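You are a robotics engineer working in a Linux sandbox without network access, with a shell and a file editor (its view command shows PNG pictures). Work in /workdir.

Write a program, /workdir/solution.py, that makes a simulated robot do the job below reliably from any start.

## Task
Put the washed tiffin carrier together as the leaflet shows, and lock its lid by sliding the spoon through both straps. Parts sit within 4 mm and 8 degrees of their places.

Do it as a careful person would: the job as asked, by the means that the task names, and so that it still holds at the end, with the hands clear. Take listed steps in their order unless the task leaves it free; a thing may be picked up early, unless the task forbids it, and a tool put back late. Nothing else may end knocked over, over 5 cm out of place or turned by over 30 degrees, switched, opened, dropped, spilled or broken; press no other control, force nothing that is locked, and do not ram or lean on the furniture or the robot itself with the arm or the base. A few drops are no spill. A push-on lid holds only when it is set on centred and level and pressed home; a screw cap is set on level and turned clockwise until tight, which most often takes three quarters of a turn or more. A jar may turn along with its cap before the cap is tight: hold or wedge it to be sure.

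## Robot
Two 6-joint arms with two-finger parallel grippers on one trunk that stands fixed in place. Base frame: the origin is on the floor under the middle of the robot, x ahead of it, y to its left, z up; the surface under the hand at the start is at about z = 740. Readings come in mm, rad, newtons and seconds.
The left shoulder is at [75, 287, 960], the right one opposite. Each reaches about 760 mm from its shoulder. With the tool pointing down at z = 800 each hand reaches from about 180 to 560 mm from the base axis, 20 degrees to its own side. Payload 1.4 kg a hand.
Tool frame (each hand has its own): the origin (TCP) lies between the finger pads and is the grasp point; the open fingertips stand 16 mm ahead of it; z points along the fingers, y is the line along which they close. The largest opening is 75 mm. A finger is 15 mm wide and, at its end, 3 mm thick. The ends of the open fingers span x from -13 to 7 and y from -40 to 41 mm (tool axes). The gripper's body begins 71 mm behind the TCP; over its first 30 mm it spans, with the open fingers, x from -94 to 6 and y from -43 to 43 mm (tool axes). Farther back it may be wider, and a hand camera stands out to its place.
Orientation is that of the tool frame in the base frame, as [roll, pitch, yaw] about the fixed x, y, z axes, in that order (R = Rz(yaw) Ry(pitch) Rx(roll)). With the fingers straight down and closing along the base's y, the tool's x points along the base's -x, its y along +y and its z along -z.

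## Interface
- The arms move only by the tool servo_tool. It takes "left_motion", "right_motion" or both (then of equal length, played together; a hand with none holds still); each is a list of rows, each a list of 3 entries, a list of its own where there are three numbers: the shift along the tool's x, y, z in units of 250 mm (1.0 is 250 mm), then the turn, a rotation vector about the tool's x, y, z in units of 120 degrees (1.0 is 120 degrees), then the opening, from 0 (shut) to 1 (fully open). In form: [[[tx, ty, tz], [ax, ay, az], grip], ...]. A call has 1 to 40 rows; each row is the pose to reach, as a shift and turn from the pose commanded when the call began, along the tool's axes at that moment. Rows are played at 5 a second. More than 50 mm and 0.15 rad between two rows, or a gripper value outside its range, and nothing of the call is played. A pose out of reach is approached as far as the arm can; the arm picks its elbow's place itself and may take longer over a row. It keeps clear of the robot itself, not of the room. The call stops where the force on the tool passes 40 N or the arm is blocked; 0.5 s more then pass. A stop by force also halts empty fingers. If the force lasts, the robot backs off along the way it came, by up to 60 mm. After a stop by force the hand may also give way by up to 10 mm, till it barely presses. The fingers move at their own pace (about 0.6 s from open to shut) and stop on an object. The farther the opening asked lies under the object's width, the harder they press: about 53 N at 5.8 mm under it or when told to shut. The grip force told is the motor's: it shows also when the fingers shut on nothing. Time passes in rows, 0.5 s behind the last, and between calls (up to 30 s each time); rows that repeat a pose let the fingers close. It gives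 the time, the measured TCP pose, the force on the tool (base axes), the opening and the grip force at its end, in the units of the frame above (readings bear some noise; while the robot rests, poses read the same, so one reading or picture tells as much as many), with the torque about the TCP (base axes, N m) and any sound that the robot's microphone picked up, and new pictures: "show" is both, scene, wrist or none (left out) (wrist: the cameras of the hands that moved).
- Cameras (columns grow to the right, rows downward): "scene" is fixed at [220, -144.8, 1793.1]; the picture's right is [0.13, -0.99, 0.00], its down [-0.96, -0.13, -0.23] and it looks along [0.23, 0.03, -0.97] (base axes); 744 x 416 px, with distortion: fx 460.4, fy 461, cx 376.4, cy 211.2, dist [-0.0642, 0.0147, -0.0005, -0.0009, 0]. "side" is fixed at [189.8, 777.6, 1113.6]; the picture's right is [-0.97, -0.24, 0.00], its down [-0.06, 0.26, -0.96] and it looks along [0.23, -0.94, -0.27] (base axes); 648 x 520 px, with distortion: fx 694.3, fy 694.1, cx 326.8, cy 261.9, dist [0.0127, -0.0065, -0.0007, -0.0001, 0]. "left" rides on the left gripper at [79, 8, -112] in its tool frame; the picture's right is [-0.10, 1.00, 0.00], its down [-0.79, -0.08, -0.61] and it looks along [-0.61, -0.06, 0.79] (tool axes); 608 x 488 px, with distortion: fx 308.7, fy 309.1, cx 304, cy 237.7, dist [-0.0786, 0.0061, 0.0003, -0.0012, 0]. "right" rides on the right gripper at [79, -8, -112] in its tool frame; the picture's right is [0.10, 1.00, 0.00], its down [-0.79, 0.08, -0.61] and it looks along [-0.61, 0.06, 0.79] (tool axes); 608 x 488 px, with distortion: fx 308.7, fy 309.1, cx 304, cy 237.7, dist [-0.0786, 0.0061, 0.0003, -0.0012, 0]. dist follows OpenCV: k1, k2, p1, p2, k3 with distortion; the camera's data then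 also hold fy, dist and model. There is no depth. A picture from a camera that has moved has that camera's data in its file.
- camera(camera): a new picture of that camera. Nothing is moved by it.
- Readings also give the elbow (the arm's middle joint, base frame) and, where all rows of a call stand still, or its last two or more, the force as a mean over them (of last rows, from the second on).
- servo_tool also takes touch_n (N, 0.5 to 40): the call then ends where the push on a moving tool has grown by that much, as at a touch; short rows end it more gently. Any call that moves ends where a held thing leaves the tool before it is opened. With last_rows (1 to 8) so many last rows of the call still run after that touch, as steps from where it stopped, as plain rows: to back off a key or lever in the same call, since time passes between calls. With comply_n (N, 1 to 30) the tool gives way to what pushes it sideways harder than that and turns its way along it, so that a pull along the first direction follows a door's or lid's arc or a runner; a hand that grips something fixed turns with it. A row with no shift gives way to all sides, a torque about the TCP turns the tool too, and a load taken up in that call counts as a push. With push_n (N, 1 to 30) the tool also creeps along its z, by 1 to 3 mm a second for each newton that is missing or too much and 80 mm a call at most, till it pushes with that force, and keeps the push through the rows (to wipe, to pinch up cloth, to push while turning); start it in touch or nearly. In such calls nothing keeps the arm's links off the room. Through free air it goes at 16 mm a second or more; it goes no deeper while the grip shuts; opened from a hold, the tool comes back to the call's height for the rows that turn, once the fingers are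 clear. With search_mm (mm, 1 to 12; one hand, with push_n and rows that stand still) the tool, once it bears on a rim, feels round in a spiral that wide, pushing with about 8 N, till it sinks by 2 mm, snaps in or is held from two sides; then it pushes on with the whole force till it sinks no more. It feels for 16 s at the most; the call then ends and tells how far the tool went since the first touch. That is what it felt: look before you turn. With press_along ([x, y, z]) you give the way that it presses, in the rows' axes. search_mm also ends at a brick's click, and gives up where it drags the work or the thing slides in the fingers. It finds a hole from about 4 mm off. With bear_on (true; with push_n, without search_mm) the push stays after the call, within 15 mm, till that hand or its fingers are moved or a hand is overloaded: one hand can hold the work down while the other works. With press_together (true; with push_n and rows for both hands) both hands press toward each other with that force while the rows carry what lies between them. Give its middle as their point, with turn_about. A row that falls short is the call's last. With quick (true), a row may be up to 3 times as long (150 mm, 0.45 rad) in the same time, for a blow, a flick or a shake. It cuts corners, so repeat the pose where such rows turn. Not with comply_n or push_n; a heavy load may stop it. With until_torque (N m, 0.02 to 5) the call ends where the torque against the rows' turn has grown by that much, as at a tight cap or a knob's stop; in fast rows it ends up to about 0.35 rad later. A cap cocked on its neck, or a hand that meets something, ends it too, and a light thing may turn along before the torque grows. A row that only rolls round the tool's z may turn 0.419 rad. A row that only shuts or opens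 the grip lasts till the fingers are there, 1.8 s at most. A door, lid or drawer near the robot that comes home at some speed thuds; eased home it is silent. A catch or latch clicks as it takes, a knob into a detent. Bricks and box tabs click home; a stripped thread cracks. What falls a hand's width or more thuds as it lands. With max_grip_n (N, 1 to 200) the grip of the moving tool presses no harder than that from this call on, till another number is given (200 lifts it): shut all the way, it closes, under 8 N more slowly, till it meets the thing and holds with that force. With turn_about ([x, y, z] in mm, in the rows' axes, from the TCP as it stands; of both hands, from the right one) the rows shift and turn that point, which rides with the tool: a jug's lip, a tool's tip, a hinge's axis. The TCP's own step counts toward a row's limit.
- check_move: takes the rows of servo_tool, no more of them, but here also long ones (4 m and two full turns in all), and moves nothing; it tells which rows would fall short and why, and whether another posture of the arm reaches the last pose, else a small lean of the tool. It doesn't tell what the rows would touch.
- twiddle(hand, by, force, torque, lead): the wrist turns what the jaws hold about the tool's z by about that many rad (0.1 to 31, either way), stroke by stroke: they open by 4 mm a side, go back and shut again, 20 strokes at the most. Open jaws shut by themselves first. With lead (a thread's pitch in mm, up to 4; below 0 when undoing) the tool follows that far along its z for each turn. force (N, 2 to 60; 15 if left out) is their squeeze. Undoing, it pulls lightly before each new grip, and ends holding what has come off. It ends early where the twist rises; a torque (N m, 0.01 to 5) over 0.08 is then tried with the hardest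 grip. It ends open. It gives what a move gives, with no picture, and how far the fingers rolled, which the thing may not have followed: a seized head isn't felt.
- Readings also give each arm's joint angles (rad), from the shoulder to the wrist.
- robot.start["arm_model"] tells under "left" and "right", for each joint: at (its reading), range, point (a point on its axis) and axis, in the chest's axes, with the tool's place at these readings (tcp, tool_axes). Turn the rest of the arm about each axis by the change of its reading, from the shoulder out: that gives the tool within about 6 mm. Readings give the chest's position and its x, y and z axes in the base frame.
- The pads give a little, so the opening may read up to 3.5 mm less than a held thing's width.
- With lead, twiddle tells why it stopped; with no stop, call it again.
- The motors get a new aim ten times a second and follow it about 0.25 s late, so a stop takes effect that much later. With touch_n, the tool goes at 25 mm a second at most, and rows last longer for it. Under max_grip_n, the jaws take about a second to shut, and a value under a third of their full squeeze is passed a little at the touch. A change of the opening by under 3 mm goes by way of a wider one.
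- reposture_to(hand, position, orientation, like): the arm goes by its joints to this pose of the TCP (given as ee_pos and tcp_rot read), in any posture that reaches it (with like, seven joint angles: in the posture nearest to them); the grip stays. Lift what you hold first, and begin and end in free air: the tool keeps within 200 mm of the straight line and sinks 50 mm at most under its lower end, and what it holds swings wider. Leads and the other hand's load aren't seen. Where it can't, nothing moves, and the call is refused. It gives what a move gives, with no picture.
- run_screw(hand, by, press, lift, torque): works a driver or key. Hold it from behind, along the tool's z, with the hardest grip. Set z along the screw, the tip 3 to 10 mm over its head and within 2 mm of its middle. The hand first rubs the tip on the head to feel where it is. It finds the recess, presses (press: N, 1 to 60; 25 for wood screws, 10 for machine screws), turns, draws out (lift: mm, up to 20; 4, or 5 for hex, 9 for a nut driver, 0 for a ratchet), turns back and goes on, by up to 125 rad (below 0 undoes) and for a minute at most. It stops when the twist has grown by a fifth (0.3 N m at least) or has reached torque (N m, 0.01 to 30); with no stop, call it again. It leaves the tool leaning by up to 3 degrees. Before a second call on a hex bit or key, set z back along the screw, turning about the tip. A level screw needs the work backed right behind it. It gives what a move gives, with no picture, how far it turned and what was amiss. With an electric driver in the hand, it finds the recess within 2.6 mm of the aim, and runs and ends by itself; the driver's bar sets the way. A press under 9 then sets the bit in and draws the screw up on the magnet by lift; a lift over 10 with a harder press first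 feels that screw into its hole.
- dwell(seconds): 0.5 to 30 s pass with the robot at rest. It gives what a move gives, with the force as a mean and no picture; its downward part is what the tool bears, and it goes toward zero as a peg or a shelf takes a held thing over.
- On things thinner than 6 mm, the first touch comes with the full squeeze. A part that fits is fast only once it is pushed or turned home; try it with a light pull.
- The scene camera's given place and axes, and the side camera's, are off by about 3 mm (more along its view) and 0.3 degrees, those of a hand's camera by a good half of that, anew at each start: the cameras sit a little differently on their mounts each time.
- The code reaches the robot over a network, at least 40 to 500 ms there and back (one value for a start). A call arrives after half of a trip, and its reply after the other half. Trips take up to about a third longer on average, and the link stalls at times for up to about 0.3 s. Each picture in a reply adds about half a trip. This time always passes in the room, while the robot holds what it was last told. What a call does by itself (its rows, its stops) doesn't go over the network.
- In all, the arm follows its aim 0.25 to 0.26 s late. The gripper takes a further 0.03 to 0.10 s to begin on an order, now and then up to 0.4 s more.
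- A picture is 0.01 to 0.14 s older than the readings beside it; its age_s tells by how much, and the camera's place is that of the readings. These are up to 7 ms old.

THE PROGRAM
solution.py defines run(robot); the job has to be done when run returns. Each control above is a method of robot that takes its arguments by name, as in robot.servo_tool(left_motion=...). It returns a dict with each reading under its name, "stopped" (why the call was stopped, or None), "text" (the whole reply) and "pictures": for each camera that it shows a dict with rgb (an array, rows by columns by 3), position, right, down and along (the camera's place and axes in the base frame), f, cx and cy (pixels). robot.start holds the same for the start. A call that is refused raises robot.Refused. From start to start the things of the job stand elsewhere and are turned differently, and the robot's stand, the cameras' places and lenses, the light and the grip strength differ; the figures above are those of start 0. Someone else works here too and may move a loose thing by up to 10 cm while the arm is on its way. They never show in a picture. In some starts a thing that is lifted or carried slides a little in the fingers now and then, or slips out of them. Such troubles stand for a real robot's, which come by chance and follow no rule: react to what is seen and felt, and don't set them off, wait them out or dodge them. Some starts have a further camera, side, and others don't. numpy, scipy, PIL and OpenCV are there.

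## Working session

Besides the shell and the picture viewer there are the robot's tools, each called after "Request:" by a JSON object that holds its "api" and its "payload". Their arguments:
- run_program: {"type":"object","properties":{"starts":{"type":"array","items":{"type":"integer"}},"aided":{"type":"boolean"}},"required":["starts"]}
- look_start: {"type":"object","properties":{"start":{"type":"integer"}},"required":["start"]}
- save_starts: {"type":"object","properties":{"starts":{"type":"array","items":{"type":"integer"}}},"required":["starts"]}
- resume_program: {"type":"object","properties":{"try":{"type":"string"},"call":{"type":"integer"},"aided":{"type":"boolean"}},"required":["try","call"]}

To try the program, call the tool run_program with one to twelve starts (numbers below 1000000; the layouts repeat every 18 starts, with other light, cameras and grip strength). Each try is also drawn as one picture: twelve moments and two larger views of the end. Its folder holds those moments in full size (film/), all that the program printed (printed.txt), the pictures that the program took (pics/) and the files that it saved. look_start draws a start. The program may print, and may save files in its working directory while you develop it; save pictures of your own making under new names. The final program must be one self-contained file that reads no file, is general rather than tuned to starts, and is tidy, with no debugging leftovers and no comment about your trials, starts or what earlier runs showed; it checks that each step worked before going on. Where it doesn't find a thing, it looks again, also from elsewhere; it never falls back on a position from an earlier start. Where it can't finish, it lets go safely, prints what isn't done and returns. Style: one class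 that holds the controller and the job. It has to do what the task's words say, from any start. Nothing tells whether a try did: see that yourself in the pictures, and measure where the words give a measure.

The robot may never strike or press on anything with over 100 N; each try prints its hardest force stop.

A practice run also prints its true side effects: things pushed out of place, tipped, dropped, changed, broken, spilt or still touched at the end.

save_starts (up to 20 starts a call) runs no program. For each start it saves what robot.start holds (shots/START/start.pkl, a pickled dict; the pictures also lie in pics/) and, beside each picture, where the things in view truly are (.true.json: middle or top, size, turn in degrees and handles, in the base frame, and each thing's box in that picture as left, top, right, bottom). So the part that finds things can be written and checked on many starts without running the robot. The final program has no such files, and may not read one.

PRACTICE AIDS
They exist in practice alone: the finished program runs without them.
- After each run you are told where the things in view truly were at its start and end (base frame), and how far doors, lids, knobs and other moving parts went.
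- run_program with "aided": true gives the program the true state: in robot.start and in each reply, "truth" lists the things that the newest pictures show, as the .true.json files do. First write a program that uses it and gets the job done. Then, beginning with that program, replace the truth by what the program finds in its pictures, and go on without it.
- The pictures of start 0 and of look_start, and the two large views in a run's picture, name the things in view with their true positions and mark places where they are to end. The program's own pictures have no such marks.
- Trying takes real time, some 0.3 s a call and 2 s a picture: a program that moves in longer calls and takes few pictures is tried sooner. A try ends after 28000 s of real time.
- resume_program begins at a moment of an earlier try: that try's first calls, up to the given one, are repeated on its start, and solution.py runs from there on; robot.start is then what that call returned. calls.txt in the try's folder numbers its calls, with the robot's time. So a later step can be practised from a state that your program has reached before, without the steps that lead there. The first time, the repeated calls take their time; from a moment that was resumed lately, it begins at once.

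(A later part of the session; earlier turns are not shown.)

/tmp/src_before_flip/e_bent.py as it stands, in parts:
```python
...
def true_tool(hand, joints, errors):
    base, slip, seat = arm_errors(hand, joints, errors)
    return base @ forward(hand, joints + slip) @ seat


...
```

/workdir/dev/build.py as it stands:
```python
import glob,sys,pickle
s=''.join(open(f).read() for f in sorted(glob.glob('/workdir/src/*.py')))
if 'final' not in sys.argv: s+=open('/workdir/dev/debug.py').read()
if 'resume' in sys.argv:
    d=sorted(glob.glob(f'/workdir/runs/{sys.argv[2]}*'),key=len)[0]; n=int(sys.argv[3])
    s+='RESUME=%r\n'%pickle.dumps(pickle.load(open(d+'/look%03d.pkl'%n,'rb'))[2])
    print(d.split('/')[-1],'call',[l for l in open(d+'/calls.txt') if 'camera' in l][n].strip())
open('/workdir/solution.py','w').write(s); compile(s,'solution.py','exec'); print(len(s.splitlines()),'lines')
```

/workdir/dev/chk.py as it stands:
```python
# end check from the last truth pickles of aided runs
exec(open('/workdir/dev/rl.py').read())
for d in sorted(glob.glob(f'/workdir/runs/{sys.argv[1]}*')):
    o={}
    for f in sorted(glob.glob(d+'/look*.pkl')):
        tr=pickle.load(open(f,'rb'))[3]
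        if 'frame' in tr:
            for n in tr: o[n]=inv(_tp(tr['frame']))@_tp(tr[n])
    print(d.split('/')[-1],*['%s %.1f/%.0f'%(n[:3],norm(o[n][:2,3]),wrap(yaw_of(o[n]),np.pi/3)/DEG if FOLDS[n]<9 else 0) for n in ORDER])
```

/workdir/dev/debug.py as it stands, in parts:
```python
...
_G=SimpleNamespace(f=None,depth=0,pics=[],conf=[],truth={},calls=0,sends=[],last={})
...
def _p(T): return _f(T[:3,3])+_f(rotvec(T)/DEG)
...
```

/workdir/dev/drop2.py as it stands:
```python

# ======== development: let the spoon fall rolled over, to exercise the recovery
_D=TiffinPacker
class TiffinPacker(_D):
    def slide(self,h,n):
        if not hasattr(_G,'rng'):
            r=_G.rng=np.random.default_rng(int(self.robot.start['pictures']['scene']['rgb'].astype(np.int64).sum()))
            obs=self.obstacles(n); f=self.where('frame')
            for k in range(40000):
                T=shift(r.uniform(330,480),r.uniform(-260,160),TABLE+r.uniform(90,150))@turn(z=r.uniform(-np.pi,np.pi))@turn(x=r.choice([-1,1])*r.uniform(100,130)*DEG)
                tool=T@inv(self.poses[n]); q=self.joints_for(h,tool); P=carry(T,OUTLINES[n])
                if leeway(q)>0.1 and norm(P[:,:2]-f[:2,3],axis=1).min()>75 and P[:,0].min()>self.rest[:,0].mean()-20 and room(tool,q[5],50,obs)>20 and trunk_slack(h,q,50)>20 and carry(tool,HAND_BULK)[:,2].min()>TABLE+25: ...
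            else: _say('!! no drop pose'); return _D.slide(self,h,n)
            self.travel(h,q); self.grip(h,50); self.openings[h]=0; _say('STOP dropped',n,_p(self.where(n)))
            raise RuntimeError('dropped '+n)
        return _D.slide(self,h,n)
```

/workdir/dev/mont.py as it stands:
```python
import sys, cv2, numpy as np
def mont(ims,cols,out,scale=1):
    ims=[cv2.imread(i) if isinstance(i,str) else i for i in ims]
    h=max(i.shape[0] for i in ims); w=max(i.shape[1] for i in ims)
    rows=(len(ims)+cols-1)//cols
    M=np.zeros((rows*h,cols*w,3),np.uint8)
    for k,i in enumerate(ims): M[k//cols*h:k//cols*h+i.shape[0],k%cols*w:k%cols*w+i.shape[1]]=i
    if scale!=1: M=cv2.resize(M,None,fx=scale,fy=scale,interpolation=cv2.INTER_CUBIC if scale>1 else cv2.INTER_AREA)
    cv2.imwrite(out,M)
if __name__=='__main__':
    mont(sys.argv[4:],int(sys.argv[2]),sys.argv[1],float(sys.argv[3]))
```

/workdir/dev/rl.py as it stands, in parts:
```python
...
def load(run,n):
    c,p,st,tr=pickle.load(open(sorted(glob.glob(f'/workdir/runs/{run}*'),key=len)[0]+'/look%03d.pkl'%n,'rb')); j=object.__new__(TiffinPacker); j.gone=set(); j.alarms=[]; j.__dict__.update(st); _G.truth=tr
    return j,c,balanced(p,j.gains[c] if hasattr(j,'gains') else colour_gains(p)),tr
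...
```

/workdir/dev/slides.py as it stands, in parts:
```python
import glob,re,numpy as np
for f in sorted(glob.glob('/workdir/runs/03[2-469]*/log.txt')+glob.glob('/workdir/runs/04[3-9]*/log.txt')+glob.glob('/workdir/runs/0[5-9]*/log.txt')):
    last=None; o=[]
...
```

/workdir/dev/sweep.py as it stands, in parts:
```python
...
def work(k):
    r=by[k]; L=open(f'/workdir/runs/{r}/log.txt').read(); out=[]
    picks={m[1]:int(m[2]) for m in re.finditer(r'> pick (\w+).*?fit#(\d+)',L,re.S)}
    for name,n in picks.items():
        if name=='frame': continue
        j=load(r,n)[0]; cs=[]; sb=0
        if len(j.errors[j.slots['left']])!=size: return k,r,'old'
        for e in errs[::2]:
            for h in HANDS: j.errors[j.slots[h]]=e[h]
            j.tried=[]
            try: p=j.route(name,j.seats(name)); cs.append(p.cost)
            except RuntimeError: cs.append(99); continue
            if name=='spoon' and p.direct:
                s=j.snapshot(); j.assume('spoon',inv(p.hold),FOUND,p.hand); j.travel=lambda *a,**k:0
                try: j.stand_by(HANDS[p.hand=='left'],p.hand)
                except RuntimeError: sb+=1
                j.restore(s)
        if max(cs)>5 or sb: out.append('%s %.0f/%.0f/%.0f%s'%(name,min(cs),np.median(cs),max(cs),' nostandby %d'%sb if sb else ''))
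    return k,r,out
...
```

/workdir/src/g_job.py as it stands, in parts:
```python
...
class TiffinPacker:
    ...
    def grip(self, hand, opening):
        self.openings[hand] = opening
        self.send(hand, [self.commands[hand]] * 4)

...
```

Request:
{"api": "run_program", "payload": {"starts": [324,325,326,327,328,329,330,333], "aided": true}}

```text
start 324: the program ran to its end; ended at 872 s after 406 calls; force stops 0; side effects: none; picture: runs/051_start324/film.png
truly, at the start (base frame, mm): tiffin frame middle [544.0, -24.0, 820.0], turned 166.0 degrees; green tin middle [330.0, -329.0, 763.0], turned -8.0 degrees; yellow tin middle [508.0, 186.0, 763.0], turned 142.0 degrees; red tin middle [327.0, 101.0, 763.0], turned 86.0 degrees; rice rack middle [385.0, -51.0, 755.0], turned -166.0 degrees; divider middle [371.0, -184.0, 755.0], turned -19.0 degrees; sauce cup middle [512.0, -215.0, 754.0], turned 177.0 degrees; tiffin lid middle [532.0, -333.0, 762.0], turned 4.0 degrees; long spoon middle [277.0, -135.0, 757.0], turned -87.0 degrees; spoon rest middle [277.0, -132.0, 748.0], turned -87.0 degrees; thumb nut middle [306.0, 330.0, 748.0], turned -90.0 degrees; new washer middle [391.0, 325.0, 759.0], turned -90.0 degrees; knurled headgear middle [476.0, 315.0, 778.0], turned -90.0 degrees; tiffin leaflet middle [735.0, -100.0, 873.0], turned -90.0 degrees; bell cover middle [546.0, 400.0, 760.0], turned -90.0 degrees
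truly, at the end (base frame, mm): tiffin frame middle [425.0, -15.0, 820.0], turned 90.0 degrees; green tin middle [424.0, -16.0, 767.0], turned 90.0 degrees; yellow tin middle [425.0, -16.0, 809.0], turned 91.0 degrees; red tin middle [425.0, -16.0, 851.0], turned 90.0 degrees; rice rack middle [424.0, -17.0, 766.0], turned -99.0 degrees; divider middle [426.0, -28.0, 808.0], turned -90.0 degrees; sauce cup middle [425.0, -16.0, 849.0], turned 87.0 degrees; tiffin lid middle [424.0, -15.0, 890.0], turned 91.0 degrees; long spoon middle [426.0, -36.0, 881.0], turned -90.0 degrees; spoon rest middle [277.0, -132.0, 748.0], turned -87.0 degrees; cross handle middle [311.0, 575.0, 746.0], turned -75.0 degrees; thumb nut middle [306.0, 330.0, 748.0], turned -90.0 degrees; new washer middle [391.0, 325.0, 759.0], turned -90.0 degrees

start 325: the program ran to its end; ended at 896 s after 404 calls; force stops 0; side effects: none; picture: runs/051_start325/film.png
truly, at the start (base frame, mm): tiffin frame middle [596.0, 61.0, 820.0], turned -161.0 degrees; green tin middle [393.0, -206.0, 763.0], turned -178.0 degrees; yellow tin middle [587.0, 261.0, 763.0], turned -19.0 degrees; red tin middle [398.0, 324.0, 763.0], turned -161.0 degrees; rice rack middle [432.0, 152.0, 755.0], turned -96.0 degrees; divider middle [437.0, 1.0, 755.0], turned 151.0 degrees; sauce cup middle [536.0, -61.0, 754.0], turned -100.0 degrees; tiffin lid middle [554.0, -198.0, 762.0], turned -1.0 degrees; long spoon middle [326.0, 32.0, 757.0], turned -93.0 degrees; spoon rest middle [326.0, 35.0, 748.0], turned -93.0 degrees; thumb nut middle [356.0, 480.0, 748.0], turned -90.0 degrees; new washer middle [441.0, 475.0, 759.0], turned -90.0 degrees; knurled headgear middle [526.0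, 465.0, 778.0], turned -90.0 degrees; bell cover middle [596.0, 550.0, 760.0], turned -90.0 degrees
truly, at the end (base frame, mm): tiffin frame middle [451.0, 3.0, 820.0], turned -90.0 degrees; green tin middle [452.0, 4.0, 767.0], turned -89.0 degrees; yellow tin middle [451.0, 2.0, 809.0], turned -90.0 degrees; red tin middle [451.0, 4.0, 851.0], turned 90.0 degrees; rice rack middle [451.0, 3.0, 766.0], turned 173.0 degrees; divider middle [441.0, 9.0, 808.0], turned 151.0 degrees; sauce cup middle [452.0, 3.0, 849.0], turned -89.0 degrees; tiffin lid middle [451.0, 3.0, 890.0], turned -89.0 degrees; long spoon middle [451.0, -18.0, 881.0], turned -90.0 degrees; thumb nut middle [356.0, 480.0, 748.0], turned -90.0 degrees; spoon rest middle [326.0, 35.0, 748.0], turned -93.0 degrees; new washer middle [441.0, 475.0, 759.0], turned -90.0 degrees; cross handle middle [361.0, 725.0, 746.0], turned -75.0 degrees

start 326: the program ran to its end; ended at 950 s after 403 calls; force stops 0; side effects: none; picture: runs/051_start326/film.png
truly, at the start (base frame, mm): tiffin frame middle [582.0, 67.0, 820.0], turned -72.0 degrees; green tin middle [389.0, -184.0, 763.0], turned -5.0 degrees; yellow tin middle [556.0, 299.0, 763.0], turned -97.0 degrees; red tin middle [374.0, 301.0, 763.0], turned -153.0 degrees; rice rack middle [437.0, 124.0, 755.0], turned -82.0 degrees; divider middle [443.0, -52.0, 755.0], turned -17.0 degrees; sauce cup middle [630.0, -73.0, 754.0], turned 52.0 degrees; tiffin lid middle [580.0, -222.0, 762.0], turned 158.0 degrees; long spoon middle [335.0, 33.0, 757.0], turned -83.0 degrees; spoon rest middle [335.0, 36.0, 748.0], turned -83.0 degrees; thumb nut middle [356.0, 480.0, 748.0], turned -90.0 degrees; new washer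 middle [441.0, 475.0, 759.0], turned -90.0 degrees; knurled headgear middle [526.0, 465.0, 778.0], turned -90.0 degrees
truly, at the end (base frame, mm): tiffin frame middle [470.0, -15.0, 820.0], turned -90.0 degrees; green tin middle [469.0, -16.0, 767.0], turned 89.0 degrees; yellow tin middle [470.0, -14.0, 809.0], turned -91.0 degrees; red tin middle [469.0, -14.0, 851.0], turned 90.0 degrees; rice rack middle [470.0, -16.0, 766.0], turned -97.0 degrees; divider middle [481.0, -8.0, 808.0], turned 30.0 degrees; sauce cup middle [470.0, -15.0, 849.0], turned 7.0 degrees; tiffin lid middle [471.0, -14.0, 890.0], turned 90.0 degrees; long spoon middle [469.0, -36.0, 881.0], turned -90.0 degrees; thumb nut middle [356.0, 480.0, 748.0], turned -90.0 degrees; spoon rest middle [335.0, 36.0, 748.0], turned -83.0 degrees; new washer middle [441.0, 475.0, 759.0], turned -90.0 degrees; cross handle middle [361.0, 725.0, 746.0], turned -75.0 degrees

start 327: the program ran to its end; ended at 849 s after 407 calls; force stops 0; side effects: none; picture: runs/051_start327/film.png
truly, at the start (base frame, mm): tiffin frame middle [593.0, -86.0, 820.0], turned -100.0 degrees; green tin middle [402.0, -342.0, 763.0], turned -1.0 degrees; yellow tin middle [529.0, 114.0, 763.0], turned 89.0 degrees; red tin middle [372.0, 167.0, 763.0], turned -178.0 degrees; rice rack middle [437.0, -55.0, 755.0], turned -98.0 degrees; divider middle [439.0, -199.0, 755.0], turned -33.0 degrees; sauce cup middle [544.0, -229.0, 754.0], turned -168.0 degrees; tiffin lid middle [571.0, -332.0, 762.0], turned -1.0 degrees; long spoon middle [338.0, -122.0, 757.0], turned -90.0 degrees; spoon rest middle [338.0, -118.0, 748.0], turned -90.0 degrees; thumb nut middle [356.0, 330.0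, 748.0], turned -90.0 degrees; new washer middle [441.0, 325.0, 759.0], turned -90.0 degrees; knurled headgear middle [526.0, 315.0, 778.0], turned -90.0 degrees
truly, at the end (base frame, mm): tiffin frame middle [422.0, -18.0, 820.0], turned -90.0 degrees; green tin middle [422.0, -18.0, 767.0], turned 91.0 degrees; yellow tin middle [422.0, -17.0, 809.0], turned 90.0 degrees; red tin middle [423.0, -18.0, 851.0], turned 90.0 degrees; rice rack middle [420.0, -20.0, 766.0], turned 167.0 degrees; divider middle [423.0, -29.0, 808.0], turned -90.0 degrees; sauce cup middle [422.0, -19.0, 849.0], turned 176.0 degrees; tiffin lid middle [423.0, -20.0, 890.0], turned 90.0 degrees; long spoon middle [422.0, -39.0, 881.0], turned -90.0 degrees; spoon rest middle [338.0, -118.0, 748.0], turned -90.0 degrees; cross handle middle [361.0, 575.0, 746.0], turned -75.0 degrees; thumb nut middle [356.0, 330.0, 748.0], turned -90.0 degrees
Trying again: the green has gone.

start 328: the program ran to its end; ended at 737 s after 366 calls; force stops 0; side effects: none; picture: runs/051_start328/film.png
truly, at the start (base frame, mm): tiffin frame middle [487.0, -46.0, 820.0], turned 1.0 degrees; green tin middle [292.0, -336.0, 763.0], turned -93.0 degrees; yellow tin middle [439.0, 198.0, 763.0], turned 87.0 degrees; red tin middle [277.0, 147.0, 763.0], turned -6.0 degrees; rice rack middle [339.0, -50.0, 755.0], turned -88.0 degrees; divider middle [351.0, -189.0, 755.0], turned -148.0 degrees; sauce cup middle [488.0, -183.0, 754.0], turned 21.0 degrees; tiffin lid middle [468.0, -347.0, 762.0], turned -106.0 degrees; long spoon middle [248.0, -126.0, 757.0], turned -88.0 degrees; spoon rest middle [248.0, -123.0, 748.0], turned -88.0 degrees; new washer middle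 [341.0, 325.0, 759.0], turned -90.0 degrees; knurled headgear middle [426.0, 315.0, 778.0], turned -90.0 degrees; thumb nut middle [256.0, 330.0, 748.0], turned -90.0 degrees; bell cover middle [496.0, 400.0, 760.0], turned -90.0 degrees; tiffin leaflet middle [685.0, -100.0, 873.0], turned -90.0 degrees
truly, at the end (base frame, mm): tiffin frame middle [462.0, -1.0, 820.0], turned 90.0 degrees; green tin middle [462.0, -1.0, 767.0], turned 90.0 degrees; yellow tin middle [461.0, -1.0, 809.0], turned 90.0 degrees; red tin middle [462.0, -2.0, 851.0], turned -90.0 degrees; rice rack middle [461.0, -1.0, 766.0], turned -116.0 degrees; divider middle [452.0, 5.0, 808.0], turned 150.0 degrees; sauce cup middle [461.0, -2.0, 849.0], turned -39.0 degrees; tiffin lid middle [462.0, 0.0, 890.0], turned -89.0 degrees; long spoon middle [461.0, -23.0, 881.0], turned -90.0 degrees; spoon rest middle [248.0, -123.0, 748.0], turned -88.0 degrees; cross handle middle [261.0, 575.0, 746.0], turned -75.0 degrees; thumb nut middle [256.0, 330.0, 748.0], turned -90.0 degrees; new washer middle [341.0, 325.0, 759.0], turned -90.0 degrees; scrap tray middle [391.0, 615.0, 753.0], turned -88.0 degrees; knurled headgear middle [426.0, 315.0, 778.0], turned -90.0 degrees

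start 329: the program ran to its end; ended at 866 s after 423 calls; force stops 0; side effects: none; picture: runs/051_start329/film.png
truly, at the start (base frame, mm): tiffin frame middle [446.0, 0.0, 820.0], turned -90.0 degrees; green tin middle [290.0, -231.0, 763.0], turned -58.0 degrees; yellow tin middle [495.0, 237.0, 763.0], turned -107.0 degrees; red tin middle [286.0, 284.0, 763.0], turned 114.0 degrees; rice rack middle [322.0, 88.0, 755.0], turned -98.0 degrees; divider middle [309.0, -67.0, 755.0], turned 8.0 degrees; sauce cup middle [540.0, 32.0, 754.0], turned 100.0 degrees; tiffin lid middle [476.0, -168.0, 762.0], turned -2.0 degrees; long spoon middle [225.0, -4.0, 757.0], turned -94.0 degrees; spoon rest middle [225.0, -1.0, 748.0], turned -94.0 degrees; new washer middle [341.0, 425.0, 759.0], turned -90.0 degrees; knurled headgear middle [426.0, 415.0, 778.0], turned -90.0 degrees; thumb nut middle [256.0, 430.0, 748.0], turned -90.0 degrees; tiffin leaflet middle [685.0, 0.0, 873.0], turned -90.0 degrees
truly, at the end (base frame, mm): tiffin frame middle [446.0, -1.0, 820.0], turned -84.0 degrees; green tin middle [446.0, 0.0, 767.0], turned 96.0 degrees; yellow tin middle [447.0, 0.0, 809.0], turned -83.0 degrees; red tin middle [447.0, -1.0, 851.0], turned -84.0 degrees; rice rack middle [446.0, -2.0, 766.0], turned -153.0 degrees; divider middle [436.0, 5.0, 808.0], turned 156.0 degrees; sauce cup middle [446.0, -1.0, 849.0], turned 18.0 degrees; tiffin lid middle [446.0, -1.0, 890.0], turned -84.0 degrees; long spoon middle [449.0, -23.0, 881.0], turned -83.0 degrees; spoon rest middle [225.0, -1.0, 748.0], turned -94.0 degrees; thumb nut middle [256.0, 430.0, 748.0], turned -90.0 degrees; cross handle middle [261.0, 675.0, 746.0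], turned -75.0 degrees; new washer middle [341.0, 425.0, 759.0], turned -90.0 degrees; knurled headgear middle [426.0, 415.0, 778.0], turned -90.0 degrees

start 330: the program ran to its end; ended at 814 s after 385 calls; force stops 0; side effects: none; picture: runs/051_start330/film.png
truly, at the start (base frame, mm): tiffin frame middle [533.0, -137.0, 820.0], turned -95.0 degrees; green tin middle [328.0, -411.0, 763.0], turned -174.0 degrees; yellow tin middle [497.0, 85.0, 763.0], turned 87.0 degrees; red tin middle [327.0, 118.0, 763.0], turned -110.0 degrees; rice rack middle [387.0, -85.0, 755.0], turned -88.0 degrees; divider middle [394.0, -244.0, 755.0], turned -41.0 degrees; sauce cup middle [552.0, -268.0, 754.0], turned -43.0 degrees; tiffin lid middle [523.0, -388.0, 762.0], turned 7.0 degrees; long spoon middle [287.0, -148.0, 757.0], turned -93.0 degrees; spoon rest middle [287.0, -145.0, 748.0], turned -93.0 degrees; thumb nut middle [306.0, 280.0, 748.0], turned -90.0 degrees; new washer middle [391.0, 275.0, 759.0], turned -90.0 degrees; knurled headgear middle [476.0, 265.0, 778.0], turned -90.0 degrees; tiffin leaflet middle [735.0, -150.0, 873.0], turned -90.0 degrees
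truly, at the end (base frame, mm): tiffin frame middle [415.0, -35.0, 820.0], turned -90.0 degrees; green tin middle [415.0, -34.0, 767.0], turned -90.0 degrees; yellow tin middle [415.0, -35.0, 809.0], turned 90.0 degrees; red tin middle [414.0, -35.0, 851.0], turned -90.0 degrees; rice rack middle [413.0, -36.0, 766.0], turned -31.0 degrees; divider middle [416.0, -47.0, 808.0], turned -90.0 degrees; sauce cup middle [415.0, -36.0, 849.0], turned -131.0 degrees; tiffin lid middle [414.0, -35.0, 890.0], turned 90.0 degrees; long spoon middle [414.0, -55.0, 881.0], turned -90.0 degrees; spoon rest middle [287.0, -145.0, 748.0], turned -93.0 degrees; cross handle middle [311.0, 525.0, 746.0], turned -75.0 degrees; thumb nut middle [306.0, 280.0, 748.0], turned -90.0 degrees; scrap tray middle [441.0, 565.0, 753.0], turned -88.0 degrees

start 333: the program ran to its end; ended at 902 s after 429 calls; force stops 0; side effects: none; picture: runs/051_start333/film.png
truly, at the start (base frame, mm): tiffin frame middle [625.0, -170.0, 820.0], turned 135.0 degrees; green tin middle [442.0, -325.0, 763.0], turned -56.0 degrees; yellow tin middle [581.0, 205.0, 763.0], turned -85.0 degrees; red tin middle [407.0, 175.0, 763.0], turned -123.0 degrees; rice rack middle [466.0, -29.0, 755.0], turned -89.0 degrees; divider middle [600.0, 50.0, 755.0], turned 75.0 degrees; sauce cup middle [451.0, -172.0, 754.0], turned -122.0 degrees; tiffin lid middle [626.0, -329.0, 762.0], turned 4.0 degrees; long spoon middle [370.0, -87.0, 757.0], turned -96.0 degrees; spoon rest middle [371.0, -84.0, 748.0], turned -96.0 degrees; thumb nut middle [406.0, 330.0, 748.0], turned -90.0 degrees; cross handle middle [411.0, 575.0, 746.0], turned -75.0 degrees; new washer middle [491.0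, 325.0, 759.0], turned -90.0 degrees; knurled headgear middle [576.0, 315.0, 778.0], turned -90.0 degrees; scrap tray middle [541.0, 615.0, 753.0], turned -88.0 degrees; bell cover middle [646.0, 400.0, 760.0], turned -90.0 degrees
truly, at the end (base frame, mm): tiffin frame middle [465.0, -1.0, 820.0], turned 90.0 degrees; green tin middle [467.0, -1.0, 767.0], turned 90.0 degrees; yellow tin middle [465.0, 0.0, 809.0], turned -90.0 degrees; red tin middle [465.0, 0.0, 851.0], turned 90.0 degrees; rice rack middle [466.0, 0.0, 766.0], turned -176.0 degrees; divider middle [457.0, 6.0, 808.0], turned 150.0 degrees; sauce cup middle [464.0, -1.0, 849.0], turned 179.0 degrees; tiffin lid middle [466.0, -1.0, 890.0], turned 90.0 degrees; long spoon middle [465.0, -22.0, 881.0], turned -90.0 degrees; spoon rest middle [371.0, -84.0, 748.0], turned -96.0 degrees; cross handle middle [411.0, 575.0, 746.0], turned -75.0 degrees; thumb nut middle [406.0, 330.0, 748.0], turned -90.0 degrees
Trying again: the frame is not where it was.
```

```bash
cd /workdir; grep -c "no drop pose" runs/051*/log.txt | tr '\n' ' '; python3 dev/chk.py 051; sed -i 's/TABLE+r.uniform(90,150)/TABLE+r.uniform(120,130+k\/100)/; s/r.uniform(100,130)\*DEG/r.uniform(100,125)*DEG/' dev/drop2.py && cat > /tmp/a.py <<'E'
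exec(open('/workdir/dev/rl.py').read())
exec(open('/workdir/dev/drop2.py').read())
import re
for d in sorted(glob.glob('/workdir/runs/051*')):
    L=open(d+'/log.txt').read(); n=int(re.findall(r'fit#(\d+)',L[:L.index('> slide')])[-1])
    j,c,p,tr=load(d.split('/')[-1],n); j.robot=SimpleNamespace(start={'pictures':{'scene':p}})
    if hasattr(_G,'rng'): del _G.rng
    def tv(h,q): print(d[-12:],n,[l for l in open(d+'/calls.txt') if 'camera' in l][n].split()[0],_p(true_tool(h,q,j.errors[j.slots[h]])@j.poses['spoon'])); raise KeyError
    j.travel=tv
    try: j.slide(c,'spoon')
    except KeyError: pass
E
python3 /tmp/a.py
```

```text
runs/051_start324/log.txt:1 runs/051_start325/log.txt:1 runs/051_start326/log.txt:1 runs/051_start327/log.txt:1 runs/051_start328/log.txt:1 runs/051_start329/log.txt:1 runs/051_start330/log.txt:1 runs/051_start333/log.txt:1 051_start324 gre 1.4/0 rac 2.2/0 yel 1.0/1 div 1.6/-0 red 1.0/0 cup 1.0/0 lid 1.0/1 spo 1.0/-0
051_start325 gre 1.4/1 rac 0.0/0 yel 1.0/0 div 0.4/1 red 1.0/0 cup 1.0/0 lid 0.0/1 spo 0.0/0
051_start326 gre 1.4/-1 rac 1.0/0 yel 1.0/-1 div 1.4/-0 red 1.4/0 cup 0.0/0 lid 1.4/0 spo 1.0/0
051_start327 gre 0.0/1 rac 2.8/0 yel 1.0/0 div 1.2/0 red 1.0/0 cup 1.0/0 lid 2.2/0 spo 0.0/0
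051_start328 gre 0.0/0 rac 1.0/0 yel 1.0/0 div 0.2/0 red 1.0/-0 cup 1.4/0 lid 1.0/1 spo 1.4/-0
051_start329 gre 1.0/-0 rac 1.0/0 yel 1.4/1 div 1.4/-0 red 1.0/0 cup 0.0/0 lid 0.0/0 spo 1.2/1
051_start330 gre 1.0/0 rac 2.2/0 yel 0.0/0 div 1.0/0 red 1.0/0 cup 1.0/0 lid 1.0/0 spo 1.4/0
051_start333 gre 2.0/0 rac 1.4/0 yel 1.0/-0 div 2.4/0 red 1.0/0 cup 1.0/0 lid 1.0/0 spo 0.0/-0
051_start324 85 356 [420.7 74.5 1052.4][-19.5 -130.0 106.5]
051_start325 82 359 [461.4 147.8 1055.8][102.3 -29.9 -22.7]
051_start326 82 355 [404.1 147.3 972.3][-53.8 -109.4 85.0]
051_start327 87 352 [432.9 137.8 1023.7][-50.9 -110.3 87.6]
051_start328 75 318 [455.3 146.4 1051.1][-16.6 -133.3 106.1]
051_start329 89 380 [461.2 102.3 1004.0][100.3 -30.5 -23.9]
051_start330 82 340 [377.6 152.2 1024.2][-31.2 -123.1 100.7]
051_start333 93 374 [398.9 101.7 1066.7][72.1 -85.5 -69.8]
```

```bash
cd /workdir && sed -i 's/r.uniform(100,125)\*DEG/r.uniform(85,110)*DEG/' dev/drop2.py && python3 /tmp/a.py && cat > dev/rs.sh <<'E'
python3 dev/build.py resume $1 $2 && cat dev/drop2.py >> solution.py
E
sed -i "s/self.robot.start\['pictures'\]\['scene'\]/list(self.robot.start['pictures'].values())[0]/" dev/drop2.py; bash dev/rs.sh 051_start324 85
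```

```text
051_start324 85 356 [400.9 124.4 913.0][-48.0 -91.9 95.6]
051_start325 82 359 [470.9 -232.8 886.3][75.0 -50.0 -53.7]
051_start326 82 355 [453.6 -246.9 864.8][-1.1 122.8 -130.6]
051_start327 87 352 [434.5 146.1 907.6][47.6 -89.7 -96.2]
051_start328 75 318 [473.7 -138.6 867.0][81.3 -37.2 -39.1]
051_start329 89 380 [339.8 -79.5 864.8][85.0 -25.9 -26.9]
051_start330 82 340 [400.5 -211.2 922.3][76.5 -50.9 -53.1]
051_start333 93 374 [420.1 -161.1 879.2][78.5 -41.5 -44.6]
051_start324 call 356 750.0 s camera
1905 lines
```

Request:
{"api": "resume_program", "payload": {"try": "051_start324", "call": 356, "aided": true}}

```text
start 324: the program ran to its end; ended at 967 s after 101 calls; force stops 0; side effects: none; picture: runs/052_start324/film.png
truly, at the start (base frame, mm): tiffin frame middle [544.0, -24.0, 820.0], turned 166.0 degrees; green tin middle [330.0, -329.0, 763.0], turned -8.0 degrees; yellow tin middle [508.0, 186.0, 763.0], turned 142.0 degrees; red tin middle [327.0, 101.0, 763.0], turned 86.0 degrees; rice rack middle [385.0, -51.0, 755.0], turned -166.0 degrees; divider middle [371.0, -184.0, 755.0], turned -19.0 degrees; sauce cup middle [512.0, -215.0, 754.0], turned 177.0 degrees; tiffin lid middle [532.0, -333.0, 762.0], turned 4.0 degrees; long spoon middle [277.0, -135.0, 757.0], turned -87.0 degrees; spoon rest middle [277.0, -132.0, 748.0], turned -87.0 degrees; thumb nut middle [306.0, 330.0, 748.0], turned -90.0 degrees; new washer middle [391.0, 325.0, 759.0], turned -90.0 degrees; knurled headgear middle [476.0, 315.0, 778.0], turned -90.0 degrees; tiffin leaflet middle [735.0, -100.0, 873.0], turned -90.0 degrees; bell cover middle [546.0, 400.0, 760.0], turned -90.0 degrees
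truly, at the end (base frame, mm): tiffin frame middle [425.0, -15.0, 820.0], turned 90.0 degrees; green tin middle [424.0, -16.0, 767.0], turned 90.0 degrees; yellow tin middle [425.0, -16.0, 809.0], turned 91.0 degrees; red tin middle [425.0, -16.0, 851.0], turned 90.0 degrees; rice rack middle [424.0, -17.0, 766.0], turned -99.0 degrees; divider middle [426.0, -28.0, 808.0], turned -90.0 degrees; sauce cup middle [425.0, -16.0, 849.0], turned 87.0 degrees; tiffin lid middle [425.0, -15.0, 890.0], turned 91.0 degrees; long spoon middle [426.0, -36.0, 881.0], turned -90.0 degrees; spoon rest middle [277.0, -132.0, 748.0], turned -87.0 degrees; cross handle middle [311.0, 575.0, 746.0], turned -75.0 degrees; thumb nut middle [306.0, 330.0, 748.0], turned -90.0 degrees; new washer middle [391.0, 325.0, 759.0], turned -90.0 degrees
Trying again: dropped spoon.
```

```bash
cd /workdir; cat > dev/sp.sh <<'E'
grep "^ *> \(pick\|set_down\|turn\|slide\|find\)\|!!\|STOP\|JUMP\|plan\|grip.* 0 ->\|FAIL\|END\|Error\|REACH" runs/$1*/log.txt | awk '{k=$1; if(k!=p || k !~ /fit#|REACH|plan/) print; p=k}' | cut -c1-130 | head -${2:-40}
E
bash dev/sp.sh 052
```

```text
 plan spoon 0.0 right [105 1 7] tilt 30 [425 -18 880] 0.0s
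 STOP dropped spoon [477.1 -216.3 894.7][-1.4 -122.0 131.4]
 !! dropped spoon
 grip right 0 -> 0.0 40.2
 > find spoon c9 t779
 > pick spoon  c11 t781
  plan spoon None 0.5s
  grip right 0 -> 7.8 53.0
 plan spoon None 0.0s
 > set_down spoon  c27 t819
 > pick spoon  c39 t851
  plan spoon 5.1 right [108 -0 15] tilt 30 [425 -18 880] 0.0s
  grip right 0 -> 30.9 53.3
 plan spoon 0.0 right [108 1 13] tilt 32 [425 -18 880] 0.0s
 > slide right spoon c53 t875
END t 966.8 cpu 27 pics 27 ['green', 'rack', 'yellow', 'divider', 'red', 'cup', 'lid', 'spoon']
```

```bash
cd /workdir && sed -i 's/r.uniform(85,110)\*DEG/r.uniform(93,115)*DEG/' dev/drop2.py && python3 /tmp/a.py && python3 dev/build.py && cat dev/drop2.py >> solution.py
```

```text
051_start324 85 356 [466.2 118.4 951.7][-41.8 -108.2 98.2]
051_start325 82 359 [471.5 145.7 945.3][-43.3 -106.9 97.1]
051_start326 82 355 [453.0 142.1 924.9][-3.1 130.2 -121.5]
051_start327 87 352 [473.7 155.4 966.9][-8.2 -127.4 119.7]
051_start328 75 318 [477.0 135.9 962.9][-2.5 -130.3 122.0]
051_start329 89 380 [405.1 143.4 926.7][59.5 -90.0 -82.9]
051_start330 82 340 [470.9 65.7 872.2][-65.8 -80.2 75.7]
051_start333 93 374 [465.4 114.9 1009.6][91.4 -37.3 -33.2]
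1904 lines
```

Request:
{"api": "run_program", "payload": {"starts": [331,332,334,335,336,337,346,347], "aided": true}}

```text
start 331: the program ran to its end; ended at 1156 s after 493 calls; force stops 0; side effects: none; picture: runs/053_start331/film.png
truly, at the start (base frame, mm): tiffin frame middle [542.0, -80.0, 820.0], turned -91.0 degrees; green tin middle [338.0, -406.0, 763.0], turned 143.0 degrees; yellow tin middle [500.0, 149.0, 763.0], turned -96.0 degrees; red tin middle [335.0, 141.0, 763.0], turned 122.0 degrees; rice rack middle [420.0, -128.0, 755.0], turned -90.0 degrees; divider middle [359.0, -249.0, 755.0], turned -91.0 degrees; sauce cup middle [509.0, -244.0, 754.0], turned -124.0 degrees; tiffin lid middle [539.0, -381.0, 762.0], turned -6.0 degrees; long spoon middle [269.0, -119.0, 757.0], turned -95.0 degrees; spoon rest middle [269.0, -116.0, 748.0], turned -95.0 degrees; thumb nut middle [306.0, 280.0, 748.0], turned -90.0 degrees; new washer middle [391.0, 275.0, 759.0], turned -90.0 degrees; knurled headgear middle [476.0, 265.0, 778.0], turned -90.0 degrees; tiffin leaflet middle [735.0, -150.0, 873.0], turned -90.0 degrees
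truly, at the end (base frame, mm): tiffin frame middle [422.0, 0.0, 820.0], turned -90.0 degrees; green tin middle [423.0, -1.0, 767.0], turned -90.0 degrees; yellow tin middle [421.0, 1.0, 809.0], turned -90.0 degrees; red tin middle [423.0, 0.0, 851.0], turned 90.0 degrees; rice rack middle [422.0, 0.0, 766.0], turned -90.0 degrees; divider middle [422.0, -13.0, 808.0], turned -90.0 degrees; sauce cup middle [422.0, 1.0, 849.0], turned -66.0 degrees; tiffin lid middle [423.0, 1.0, 890.0], turned 90.0 degrees; long spoon middle [433.0, 148.0, 744.0], turned 0.0 degrees; spoon rest middle [269.0, -116.0, 748.0], turned -95.0 degrees; cross handle middle [311.0, 525.0, 746.0], turned -75.0 degrees; thumb nut middle [306.0, 280.0, 748.0], turned -90.0 degrees; scrap tray middle [441.0, 565.0, 753.0], turned -88.0 degrees
Trying again: the yellow has gone.
Trying again: dropped spoon.
Trying again: the spoon lies face down.
Trying again: lost sight of the spoon.
Trying again: the spoon lies face down.
Trying again: lost sight of the spoon.
Trying again: the spoon lies face down.
Trying again: lost sight of the spoon.
Trying again: the spoon lies face down.
Stopped: the spoon could not be put in its place. Not done: spoon.

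start 332: the program ran to its end; ended at 1108 s after 535 calls; force stops 0; side effects: none; picture: runs/053_start332/film.png
truly, at the start (base frame, mm): tiffin frame middle [567.0, -133.0, 820.0], turned -84.0 degrees; green tin middle [359.0, -391.0, 763.0], turned -154.0 degrees; yellow tin middle [559.0, 84.0, 763.0], turned 76.0 degrees; red tin middle [391.0, 138.0, 763.0], turned 113.0 degrees; rice rack middle [421.0, -101.0, 755.0], turned -91.0 degrees; divider middle [417.0, -238.0, 755.0], turned -36.0 degrees; sauce cup middle [539.0, -304.0, 754.0], turned 130.0 degrees; tiffin lid middle [737.0, -349.0, 762.0], turned -8.0 degrees; long spoon middle [312.0, -132.0, 757.0], turned -92.0 degrees; spoon rest middle [312.0, -129.0, 748.0], turned -92.0 degrees; thumb nut middle [356.0, 280.0, 748.0], turned -90.0 degrees; new washer middle [441.0, 275.0, 759.0], turned -90.0 degrees; knurled headgear middle [526.0, 265.0, 778.0], turned -90.0 degrees
truly, at the end (base frame, mm): tiffin frame middle [422.0, -16.0, 820.0], turned -90.0 degrees; green tin middle [421.0, -17.0, 767.0], turned -90.0 degrees; yellow tin middle [422.0, -16.0, 809.0], turned 90.0 degrees; red tin middle [421.0, -14.0, 851.0], turned 90.0 degrees; rice rack middle [421.0, -15.0, 766.0], turned -177.0 degrees; divider middle [423.0, -27.0, 808.0], turned -90.0 degrees; sauce cup middle [421.0, -15.0, 849.0], turned 112.0 degrees; tiffin lid middle [421.0, -15.0, 890.0], turned 90.0 degrees; long spoon middle [375.0, 115.0, 743.0], turned 0.0 degrees; spoon rest middle [312.0, -129.0, 748.0], turned -92.0 degrees; cross handle middle [361.0, 525.0, 746.0], turned -75.0 degrees; thumb nut middle [356.0, 280.0, 748.0], turned -90.0 degrees
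Trying again: dropped spoon.
Trying again: no way to bring the spoon to its place.
Trying again: the spoon lies face down.
Trying again: lost sight of the spoon.
Trying again: the spoon lies face down.
Trying again: lost sight of the spoon.
Trying again: the spoon lies face down.
Trying again: lost sight of the spoon.
Stopped: the spoon could not be put in its place. Not done: spoon.

start 334: the program ran to its end; ended at 981 s after 478 calls; force stops 0; side effects: none; picture: runs/053_start334/film.png
truly, at the start (base frame, mm): tiffin frame middle [526.0, 59.0, 820.0], turned 168.0 degrees; green tin middle [298.0, -299.0, 763.0], turned -18.0 degrees; yellow tin middle [481.0, 264.0, 763.0], turned -179.0 degrees; red tin middle [296.0, 205.0, 763.0], turned -131.0 degrees; rice rack middle [373.0, 16.0, 755.0], turned -85.0 degrees; divider middle [374.0, -153.0, 755.0], turned -10.0 degrees; sauce cup middle [525.0, -128.0, 754.0], turned -118.0 degrees; tiffin lid middle [512.0, -319.0, 762.0], turned 163.0 degrees; long spoon middle [271.0, -48.0, 757.0], turned -91.0 degrees; spoon rest middle [271.0, -45.0, 748.0], turned -91.0 degrees; thumb nut middle [306.0, 380.0, 748.0], turned -90.0 degrees; new washer middle [391.0, 375.0, 759.0], turned -90.0 degrees; knurled headgear middle [476.0, 365.0, 778.0], turned -90.0 degrees; bell cover middle [546.0, 450.0, 760.0], turned -90.0 degrees; tiffin leaflet middle [735.0, -50.0, 873.0], turned -90.0 degrees
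truly, at the end (base frame, mm): tiffin frame middle [424.0, -22.0, 820.0], turned -90.0 degrees; green tin middle [425.0, -22.0, 767.0], turned 89.0 degrees; yellow tin middle [424.0, -22.0, 809.0], turned 90.0 degrees; red tin middle [426.0, -21.0, 851.0], turned 90.0 degrees; rice rack middle [425.0, -23.0, 766.0], turned -150.0 degrees; divider middle [435.0, -15.0, 808.0], turned 30.0 degrees; sauce cup middle [426.0, -22.0, 849.0], turned -165.0 degrees; tiffin lid middle [425.0, -21.0, 890.0], turned 90.0 degrees; long spoon middle [425.0, -44.0, 881.0], turned -90.0 degrees; spoon rest middle [271.0, -45.0, 748.0], turned -91.0 degrees; thumb nut middle [306.0, 380.0, 748.0], turned -90.0 degrees; cross handle middle [311.0, 625.0, 746.0], turned -75.0 degrees; new washer middle [391.0, 375.0, 759.0], turned -90.0 degrees
Trying again: the right hand did not get there: stopped in row 9 (right hand): the held thing left the tool; the commanded pose is now the measured one.
Trying again: dropped spoon.

start 335: the program ran to its end; ended at 1006 s after 478 calls; force stops 0; side effects: none; picture: runs/053_start335/film.png
truly, at the start (base frame, mm): tiffin frame middle [533.0, 20.0, 820.0], turned 153.0 degrees; green tin middle [335.0, -244.0, 763.0], turned -3.0 degrees; yellow tin middle [519.0, 207.0, 763.0], turned -6.0 degrees; red tin middle [321.0, 196.0, 763.0], turned -65.0 degrees; rice rack middle [369.0, 28.0, 755.0], turned -89.0 degrees; divider middle [379.0, -92.0, 755.0], turned 171.0 degrees; sauce cup middle [576.0, -173.0, 754.0], turned 62.0 degrees; tiffin lid middle [536.0, -300.0, 762.0], turned 1.0 degrees; long spoon middle [269.0, -46.0, 757.0], turned -90.0 degrees; spoon rest middle [269.0, -43.0, 748.0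], turned -90.0 degrees; new washer middle [391.0, 375.0, 759.0], turned -90.0 degrees; thumb nut middle [306.0, 380.0, 748.0], turned -90.0 degrees; knurled headgear middle [476.0, 365.0, 778.0], turned -90.0 degrees; bell cover middle [546.0, 450.0, 760.0], turned -90.0 degrees
truly, at the end (base frame, mm): tiffin frame middle [427.0, -21.0, 820.0], turned 90.0 degrees; green tin middle [427.0, -20.0, 767.0], turned 90.0 degrees; yellow tin middle [426.0, -21.0, 809.0], turned -90.0 degrees; red tin middle [428.0, -21.0, 851.0], turned -90.0 degrees; rice rack middle [426.0, -21.0, 766.0], turned -117.0 degrees; divider middle [416.0, -15.0, 808.0], turned 150.0 degrees; sauce cup middle [427.0, -22.0, 849.0], turned 18.0 degrees; tiffin lid middle [426.0, -21.0, 890.0], turned -90.0 degrees; long spoon middle [426.0, -43.0, 881.0], turned -90.0 degrees; spoon rest middle [269.0, -43.0, 748.0], turned -90.0 degrees; thumb nut middle [306.0, 380.0, 748.0], turned -90.0 degrees; cross handle middle [311.0, 625.0, 746.0], turned -75.0 degrees; new washer middle [391.0, 375.0, 759.0], turned -90.0 degrees
Trying again: the red is not where it was.
Trying again: dropped spoon.

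start 336: the program ran to its end; ended at 977 s after 463 calls; force stops 0; side effects: none; picture: runs/053_start336/film.png
truly, at the start (base frame, mm): tiffin frame middle [521.0, -59.0, 820.0], turned -106.0 degrees; green tin middle [330.0, -340.0, 763.0], turned -33.0 degrees; yellow tin middle [503.0, 173.0, 763.0], turned 90.0 degrees; red tin middle [331.0, 177.0, 763.0], turned -72.0 degrees; rice rack middle [384.0, 7.0, 755.0], turned -89.0 degrees; divider middle [378.0, -165.0, 755.0], turned 80.0 degrees; sauce cup middle [527.0, -182.0, 754.0], turned 157.0 degrees; tiffin lid middle [531.0, -305.0, 762.0], turned -8.0 degrees; long spoon middle [288.0, -37.0, 757.0], turned -88.0 degrees; spoon rest middle [288.0, -34.0, 748.0], turned -88.0 degrees; thumb nut middle [306.0, 330.0, 748.0], turned -90.0 degrees; new washer middle [391.0, 325.0, 759.0], turned -90.0 degrees; knurled headgear middle [476.0, 315.0, 778.0], turned -90.0 degrees; bell cover middle [546.0, 400.0, 760.0], turned -90.0 degrees
truly, at the end (base frame, mm): tiffin frame middle [423.0, -14.0, 820.0], turned -90.0 degrees; green tin middle [422.0, -15.0, 767.0], turned 90.0 degrees; yellow tin middle [423.0, -13.0, 809.0], turned 91.0 degrees; red tin middle [424.0, -13.0, 851.0], turned -89.0 degrees; rice rack middle [423.0, -13.0, 766.0], turned -33.0 degrees; divider middle [434.0, -8.0, 808.0], turned 31.0 degrees; sauce cup middle [423.0, -12.0, 849.0], turned 123.0 degrees; tiffin lid middle [424.0, -14.0, 890.0], turned -90.0 degrees; long spoon middle [423.0, -35.0, 881.0], turned -89.0 degrees; spoon rest middle [288.0, -34.0, 748.0], turned -88.0 degrees; cross handle middle [311.0, 575.0, 746.0], turned -75.0 degrees; thumb nut middle [306.0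, 330.0, 748.0], turned -90.0 degrees; new washer middle [391.0, 325.0, 759.0], turned -90.0 degrees; scrap tray middle [441.0, 615.0, 753.0], turned -88.0 degrees
Trying again: dropped spoon.

start 337: the program ran to its end; ended at 1317 s after 585 calls; force stops 0; side effects: none; picture: runs/053_start337/film.png
truly, at the start (base frame, mm): tiffin frame middle [596.0, 137.0, 820.0], turned 165.0 degrees; green tin middle [395.0, -188.0, 763.0], turned -11.0 degrees; yellow tin middle [570.0, 301.0, 763.0], turned 175.0 degrees; red tin middle [406.0, 343.0, 763.0], turned -97.0 degrees; rice rack middle [447.0, 91.0, 755.0], turned -81.0 degrees; divider middle [439.0, -47.0, 755.0], turned -24.0 degrees; sauce cup middle [545.0, -23.0, 754.0], turned 100.0 degrees; tiffin lid middle [593.0, -193.0, 762.0], turned 9.0 degrees; long spoon middle [314.0, 72.0, 757.0], turned -88.0 degrees; spoon rest middle [314.0, 75.0, 748.0], turned -88.0 degrees; thumb nut middle [356.0, 480.0, 748.0], turned -90.0 degrees; new washer middle [441.0, 475.0, 759.0], turned -90.0 degrees; knurled headgear middle [526.0, 465.0, 778.0], turned -90.0 degrees
truly, at the end (base frame, mm): tiffin frame middle [456.0, -39.0, 820.0], turned 90.0 degrees; green tin middle [456.0, -39.0, 767.0], turned 89.0 degrees; yellow tin middle [456.0, -39.0, 809.0], turned 90.0 degrees; red tin middle [456.0, -39.0, 851.0], turned 90.0 degrees; rice rack middle [456.0, -41.0, 766.0], turned -94.0 degrees; divider middle [468.0, -34.0, 808.0], turned 29.0 degrees; sauce cup middle [457.0, -41.0, 849.0], turned 66.0 degrees; tiffin lid middle [456.0, -39.0, 890.0], turned 89.0 degrees; long spoon middle [435.0, 144.0, 744.0], turned 0.0 degrees; thumb nut middle [356.0, 480.0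, 748.0], turned -90.0 degrees; spoon rest middle [314.0, 75.0, 748.0], turned -88.0 degrees; new washer middle [441.0, 475.0, 759.0], turned -90.0 degrees; cross handle middle [361.0, 725.0, 746.0], turned -75.0 degrees
Trying again: dropped spoon.
Trying again: the spoon lies face down.
Trying again: lost sight of the spoon.
Trying again: the spoon lies face down.
Trying again: lost sight of the spoon.
Trying again: the spoon lies face down.
Trying again: lost sight of the spoon.
Trying again: the spoon lies face down.
Stopped: the spoon could not be put in its place. Not done: spoon.

start 346: the program ran to its end; ended at 858 s after 414 calls; force stops 0; side effects: none; picture: runs/053_start346/film.png
truly, at the start (base frame, mm): tiffin frame middle [487.0, -46.0, 820.0], turned 1.0 degrees; green tin middle [292.0, -336.0, 763.0], turned -93.0 degrees; yellow tin middle [439.0, 198.0, 763.0], turned 87.0 degrees; red tin middle [277.0, 147.0, 763.0], turned -6.0 degrees; rice rack middle [339.0, -50.0, 755.0], turned -88.0 degrees; divider middle [351.0, -189.0, 755.0], turned -148.0 degrees; sauce cup middle [488.0, -183.0, 754.0], turned 21.0 degrees; tiffin lid middle [468.0, -347.0, 762.0], turned -106.0 degrees; long spoon middle [248.0, -126.0, 757.0], turned -88.0 degrees; spoon rest middle [248.0, -123.0, 748.0], turned -88.0 degrees; new washer middle [341.0, 325.0, 759.0], turned -90.0 degrees; knurled headgear middle [426.0, 315.0, 778.0], turned -90.0 degrees; thumb nut middle [256.0, 330.0, 748.0], turned -90.0 degrees; bell cover middle [496.0, 400.0, 760.0], turned -90.0 degrees; tiffin leaflet middle [685.0, -100.0, 873.0], turned -90.0 degrees
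truly, at the end (base frame, mm): tiffin frame middle [467.0, -21.0, 820.0], turned -90.0 degrees; green tin middle [466.0, -21.0, 767.0], turned 91.0 degrees; yellow tin middle [467.0, -21.0, 809.0], turned 90.0 degrees; red tin middle [467.0, -21.0, 851.0], turned -90.0 degrees; rice rack middle [467.0, -20.0, 766.0], turned -176.0 degrees; divider middle [457.0, -14.0, 808.0], turned 150.0 degrees; sauce cup middle [467.0, -20.0, 849.0], turned -69.0 degrees; tiffin lid middle [468.0, -21.0, 890.0], turned -90.0 degrees; long spoon middle [467.0, -43.0, 881.0], turned -90.0 degrees; spoon rest middle [248.0, -123.0, 748.0], turned -88.0 degrees; cross handle middle [261.0, 575.0, 746.0], turned -75.0 degrees; thumb nut middle [255.0, 330.0, 748.0], turned -92.0 degrees; new washer middle [341.0, 325.0, 759.0], turned -90.0 degrees; scrap tray middle [391.0, 615.0, 753.0], turned -88.0 degrees; knurled headgear middle [426.0, 315.0, 778.0], turned -90.0 degrees
Trying again: dropped spoon.

start 347: the program ran to its end; ended at 1132 s after 501 calls; force stops 0; side effects: none; picture: runs/053_start347/film.png
truly, at the start (base frame, mm): tiffin frame middle [446.0, 0.0, 820.0], turned -90.0 degrees; green tin middle [290.0, -231.0, 763.0], turned -58.0 degrees; yellow tin middle [495.0, 237.0, 763.0], turned -107.0 degrees; red tin middle [286.0, 284.0, 763.0], turned 114.0 degrees; rice rack middle [322.0, 88.0, 755.0], turned -98.0 degrees; divider middle [309.0, -67.0, 755.0], turned 8.0 degrees; sauce cup middle [540.0, 32.0, 754.0], turned 100.0 degrees; tiffin lid middle [476.0, -168.0, 762.0], turned -2.0 degrees; long spoon middle [225.0, -4.0, 757.0], turned -94.0 degrees; spoon rest middle [225.0, -1.0, 748.0], turned -94.0 degrees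; new washer middle [341.0, 425.0, 759.0], turned -90.0 degrees; thumb nut middle [256.0, 430.0, 748.0], turned -90.0 degrees; knurled headgear middle [426.0, 415.0, 778.0], turned -90.0 degrees; tiffin leaflet middle [685.0, 0.0, 873.0], turned -90.0 degrees; bell cover middle [496.0, 500.0, 760.0], turned -90.0 degrees
truly, at the end (base frame, mm): tiffin frame middle [446.0, 0.0, 820.0], turned -90.0 degrees; green tin middle [446.0, -1.0, 767.0], turned 90.0 degrees; yellow tin middle [446.0, 0.0, 809.0], turned -90.0 degrees; red tin middle [447.0, -1.0, 851.0], turned 90.0 degrees; rice rack middle [446.0, 0.0, 766.0], turned -158.0 degrees; divider middle [447.0, -11.0, 808.0], turned -90.0 degrees; sauce cup middle [446.0, 0.0, 849.0], turned 41.0 degrees; tiffin lid middle [447.0, 1.0, 890.0], turned -90.0 degrees; long spoon middle [314.0, -70.0, 744.0], turned -120.0 degrees; spoon rest middle [225.0, -1.0, 748.0], turned -94.0 degrees; thumb nut middle [256.0, 430.0, 748.0], turned -90.0 degrees; cross handle middle [261.0, 675.0, 746.0], turned -75.0 degrees; new washer middle [341.0, 425.0, 759.0], turned -90.0 degrees; knurled headgear middle [426.0, 415.0, 778.0], turned -90.0 degrees
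Trying again: dropped spoon.
Trying again: the spoon lies face down.
Trying again: the spoon lies face down.
Trying again: lost sight of the spoon.
Trying again: the fingers have missed the spoon.
Trying again: the spoon lies face down.
Trying again: lost sight of the spoon.
Stopped: the spoon could not be put in its place. Not done: spoon.
```

```bash
cd /workdir; for s in 331 337 347; do echo == $s; sed -n '/> turn_over/,$p' runs/053_start$s/log.txt | grep -v settle | sed 's/ rel .*TRUE/ TRUE/' | awk '{k=$1; if(k!=p || k !~ /fit#|REACH|plan/) print; p=k}' | cut -c1-110 | sed '/lost sight/q' | tail -12; done
```

```text
== 331
 > turn_over spoon c345 t784
  > pick spoon  c345 t784
   plan spoon 3.2 left [49 0 -13] tilt 159 [360 0 1000] 0.0s
   fit#85 left OK spo:41/84/82
   fit#86 scene OK fra:20/85/85 spo:30/81/83
   fit#87 left OK spo:39/85/82
   grip left 0 -> 7.8 50.1
   fit#88 left OK spo:14/87/0
      spoon hold [48.7 0.9 -14.8] lean 178.1 tilt 180
  plan spoon 0.6 left [49 1 -15] tilt 158 [360 0 1000] 0.0s
  fit#89 left FAIL 
  !! lost sight of the spoon
== 337
 > turn_over spoon c447 t985
  > pick spoon  c447 t985
   plan spoon 1.3 left [7 0 -12] tilt 169 [360 0 1000] 0.0s
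   fit#98 left OK spo:51/86/84
   fit#99 scene OK fra:173/80/84
   fit#100 left OK spo:44/85/82
   grip left 0 -> 7.6 58.0
   fit#101 left OK spo:13/85/87
      spoon hold [8.3 0.8 -12.9] lean 179.3 tilt 180
  plan spoon 0.5 left [8 1 -13] tilt 169 [360 0 1000] 0.0s
  fit#102 left FAIL 
  !! lost sight of the spoon
== 347
 > turn_over spoon c387 t841
  > pick spoon  c387 t841
   plan spoon 1.8 left [9 0 -12] tilt 159 [360 0 1000] 0.0s
   fit#89 left OK spo:54/87/86
   fit#90 scene OK fra:158/79/78 spo:10/61/61
   fit#91 left OK spo:42/87/87
   grip left 0 -> 7.8 49.4
   fit#92 left OK spo:15/87/87
      spoon hold [8.8 1.2 -13.0] lean 178.2 TRUE [113.0 -82.8 -108.5] yaw 31 tilt 179
  plan spoon 0.8 left [9 1 -13] tilt 158 [360 0 1000] 0.0s
  fit#93 left FAIL 
  !! lost sight of the spoon
```

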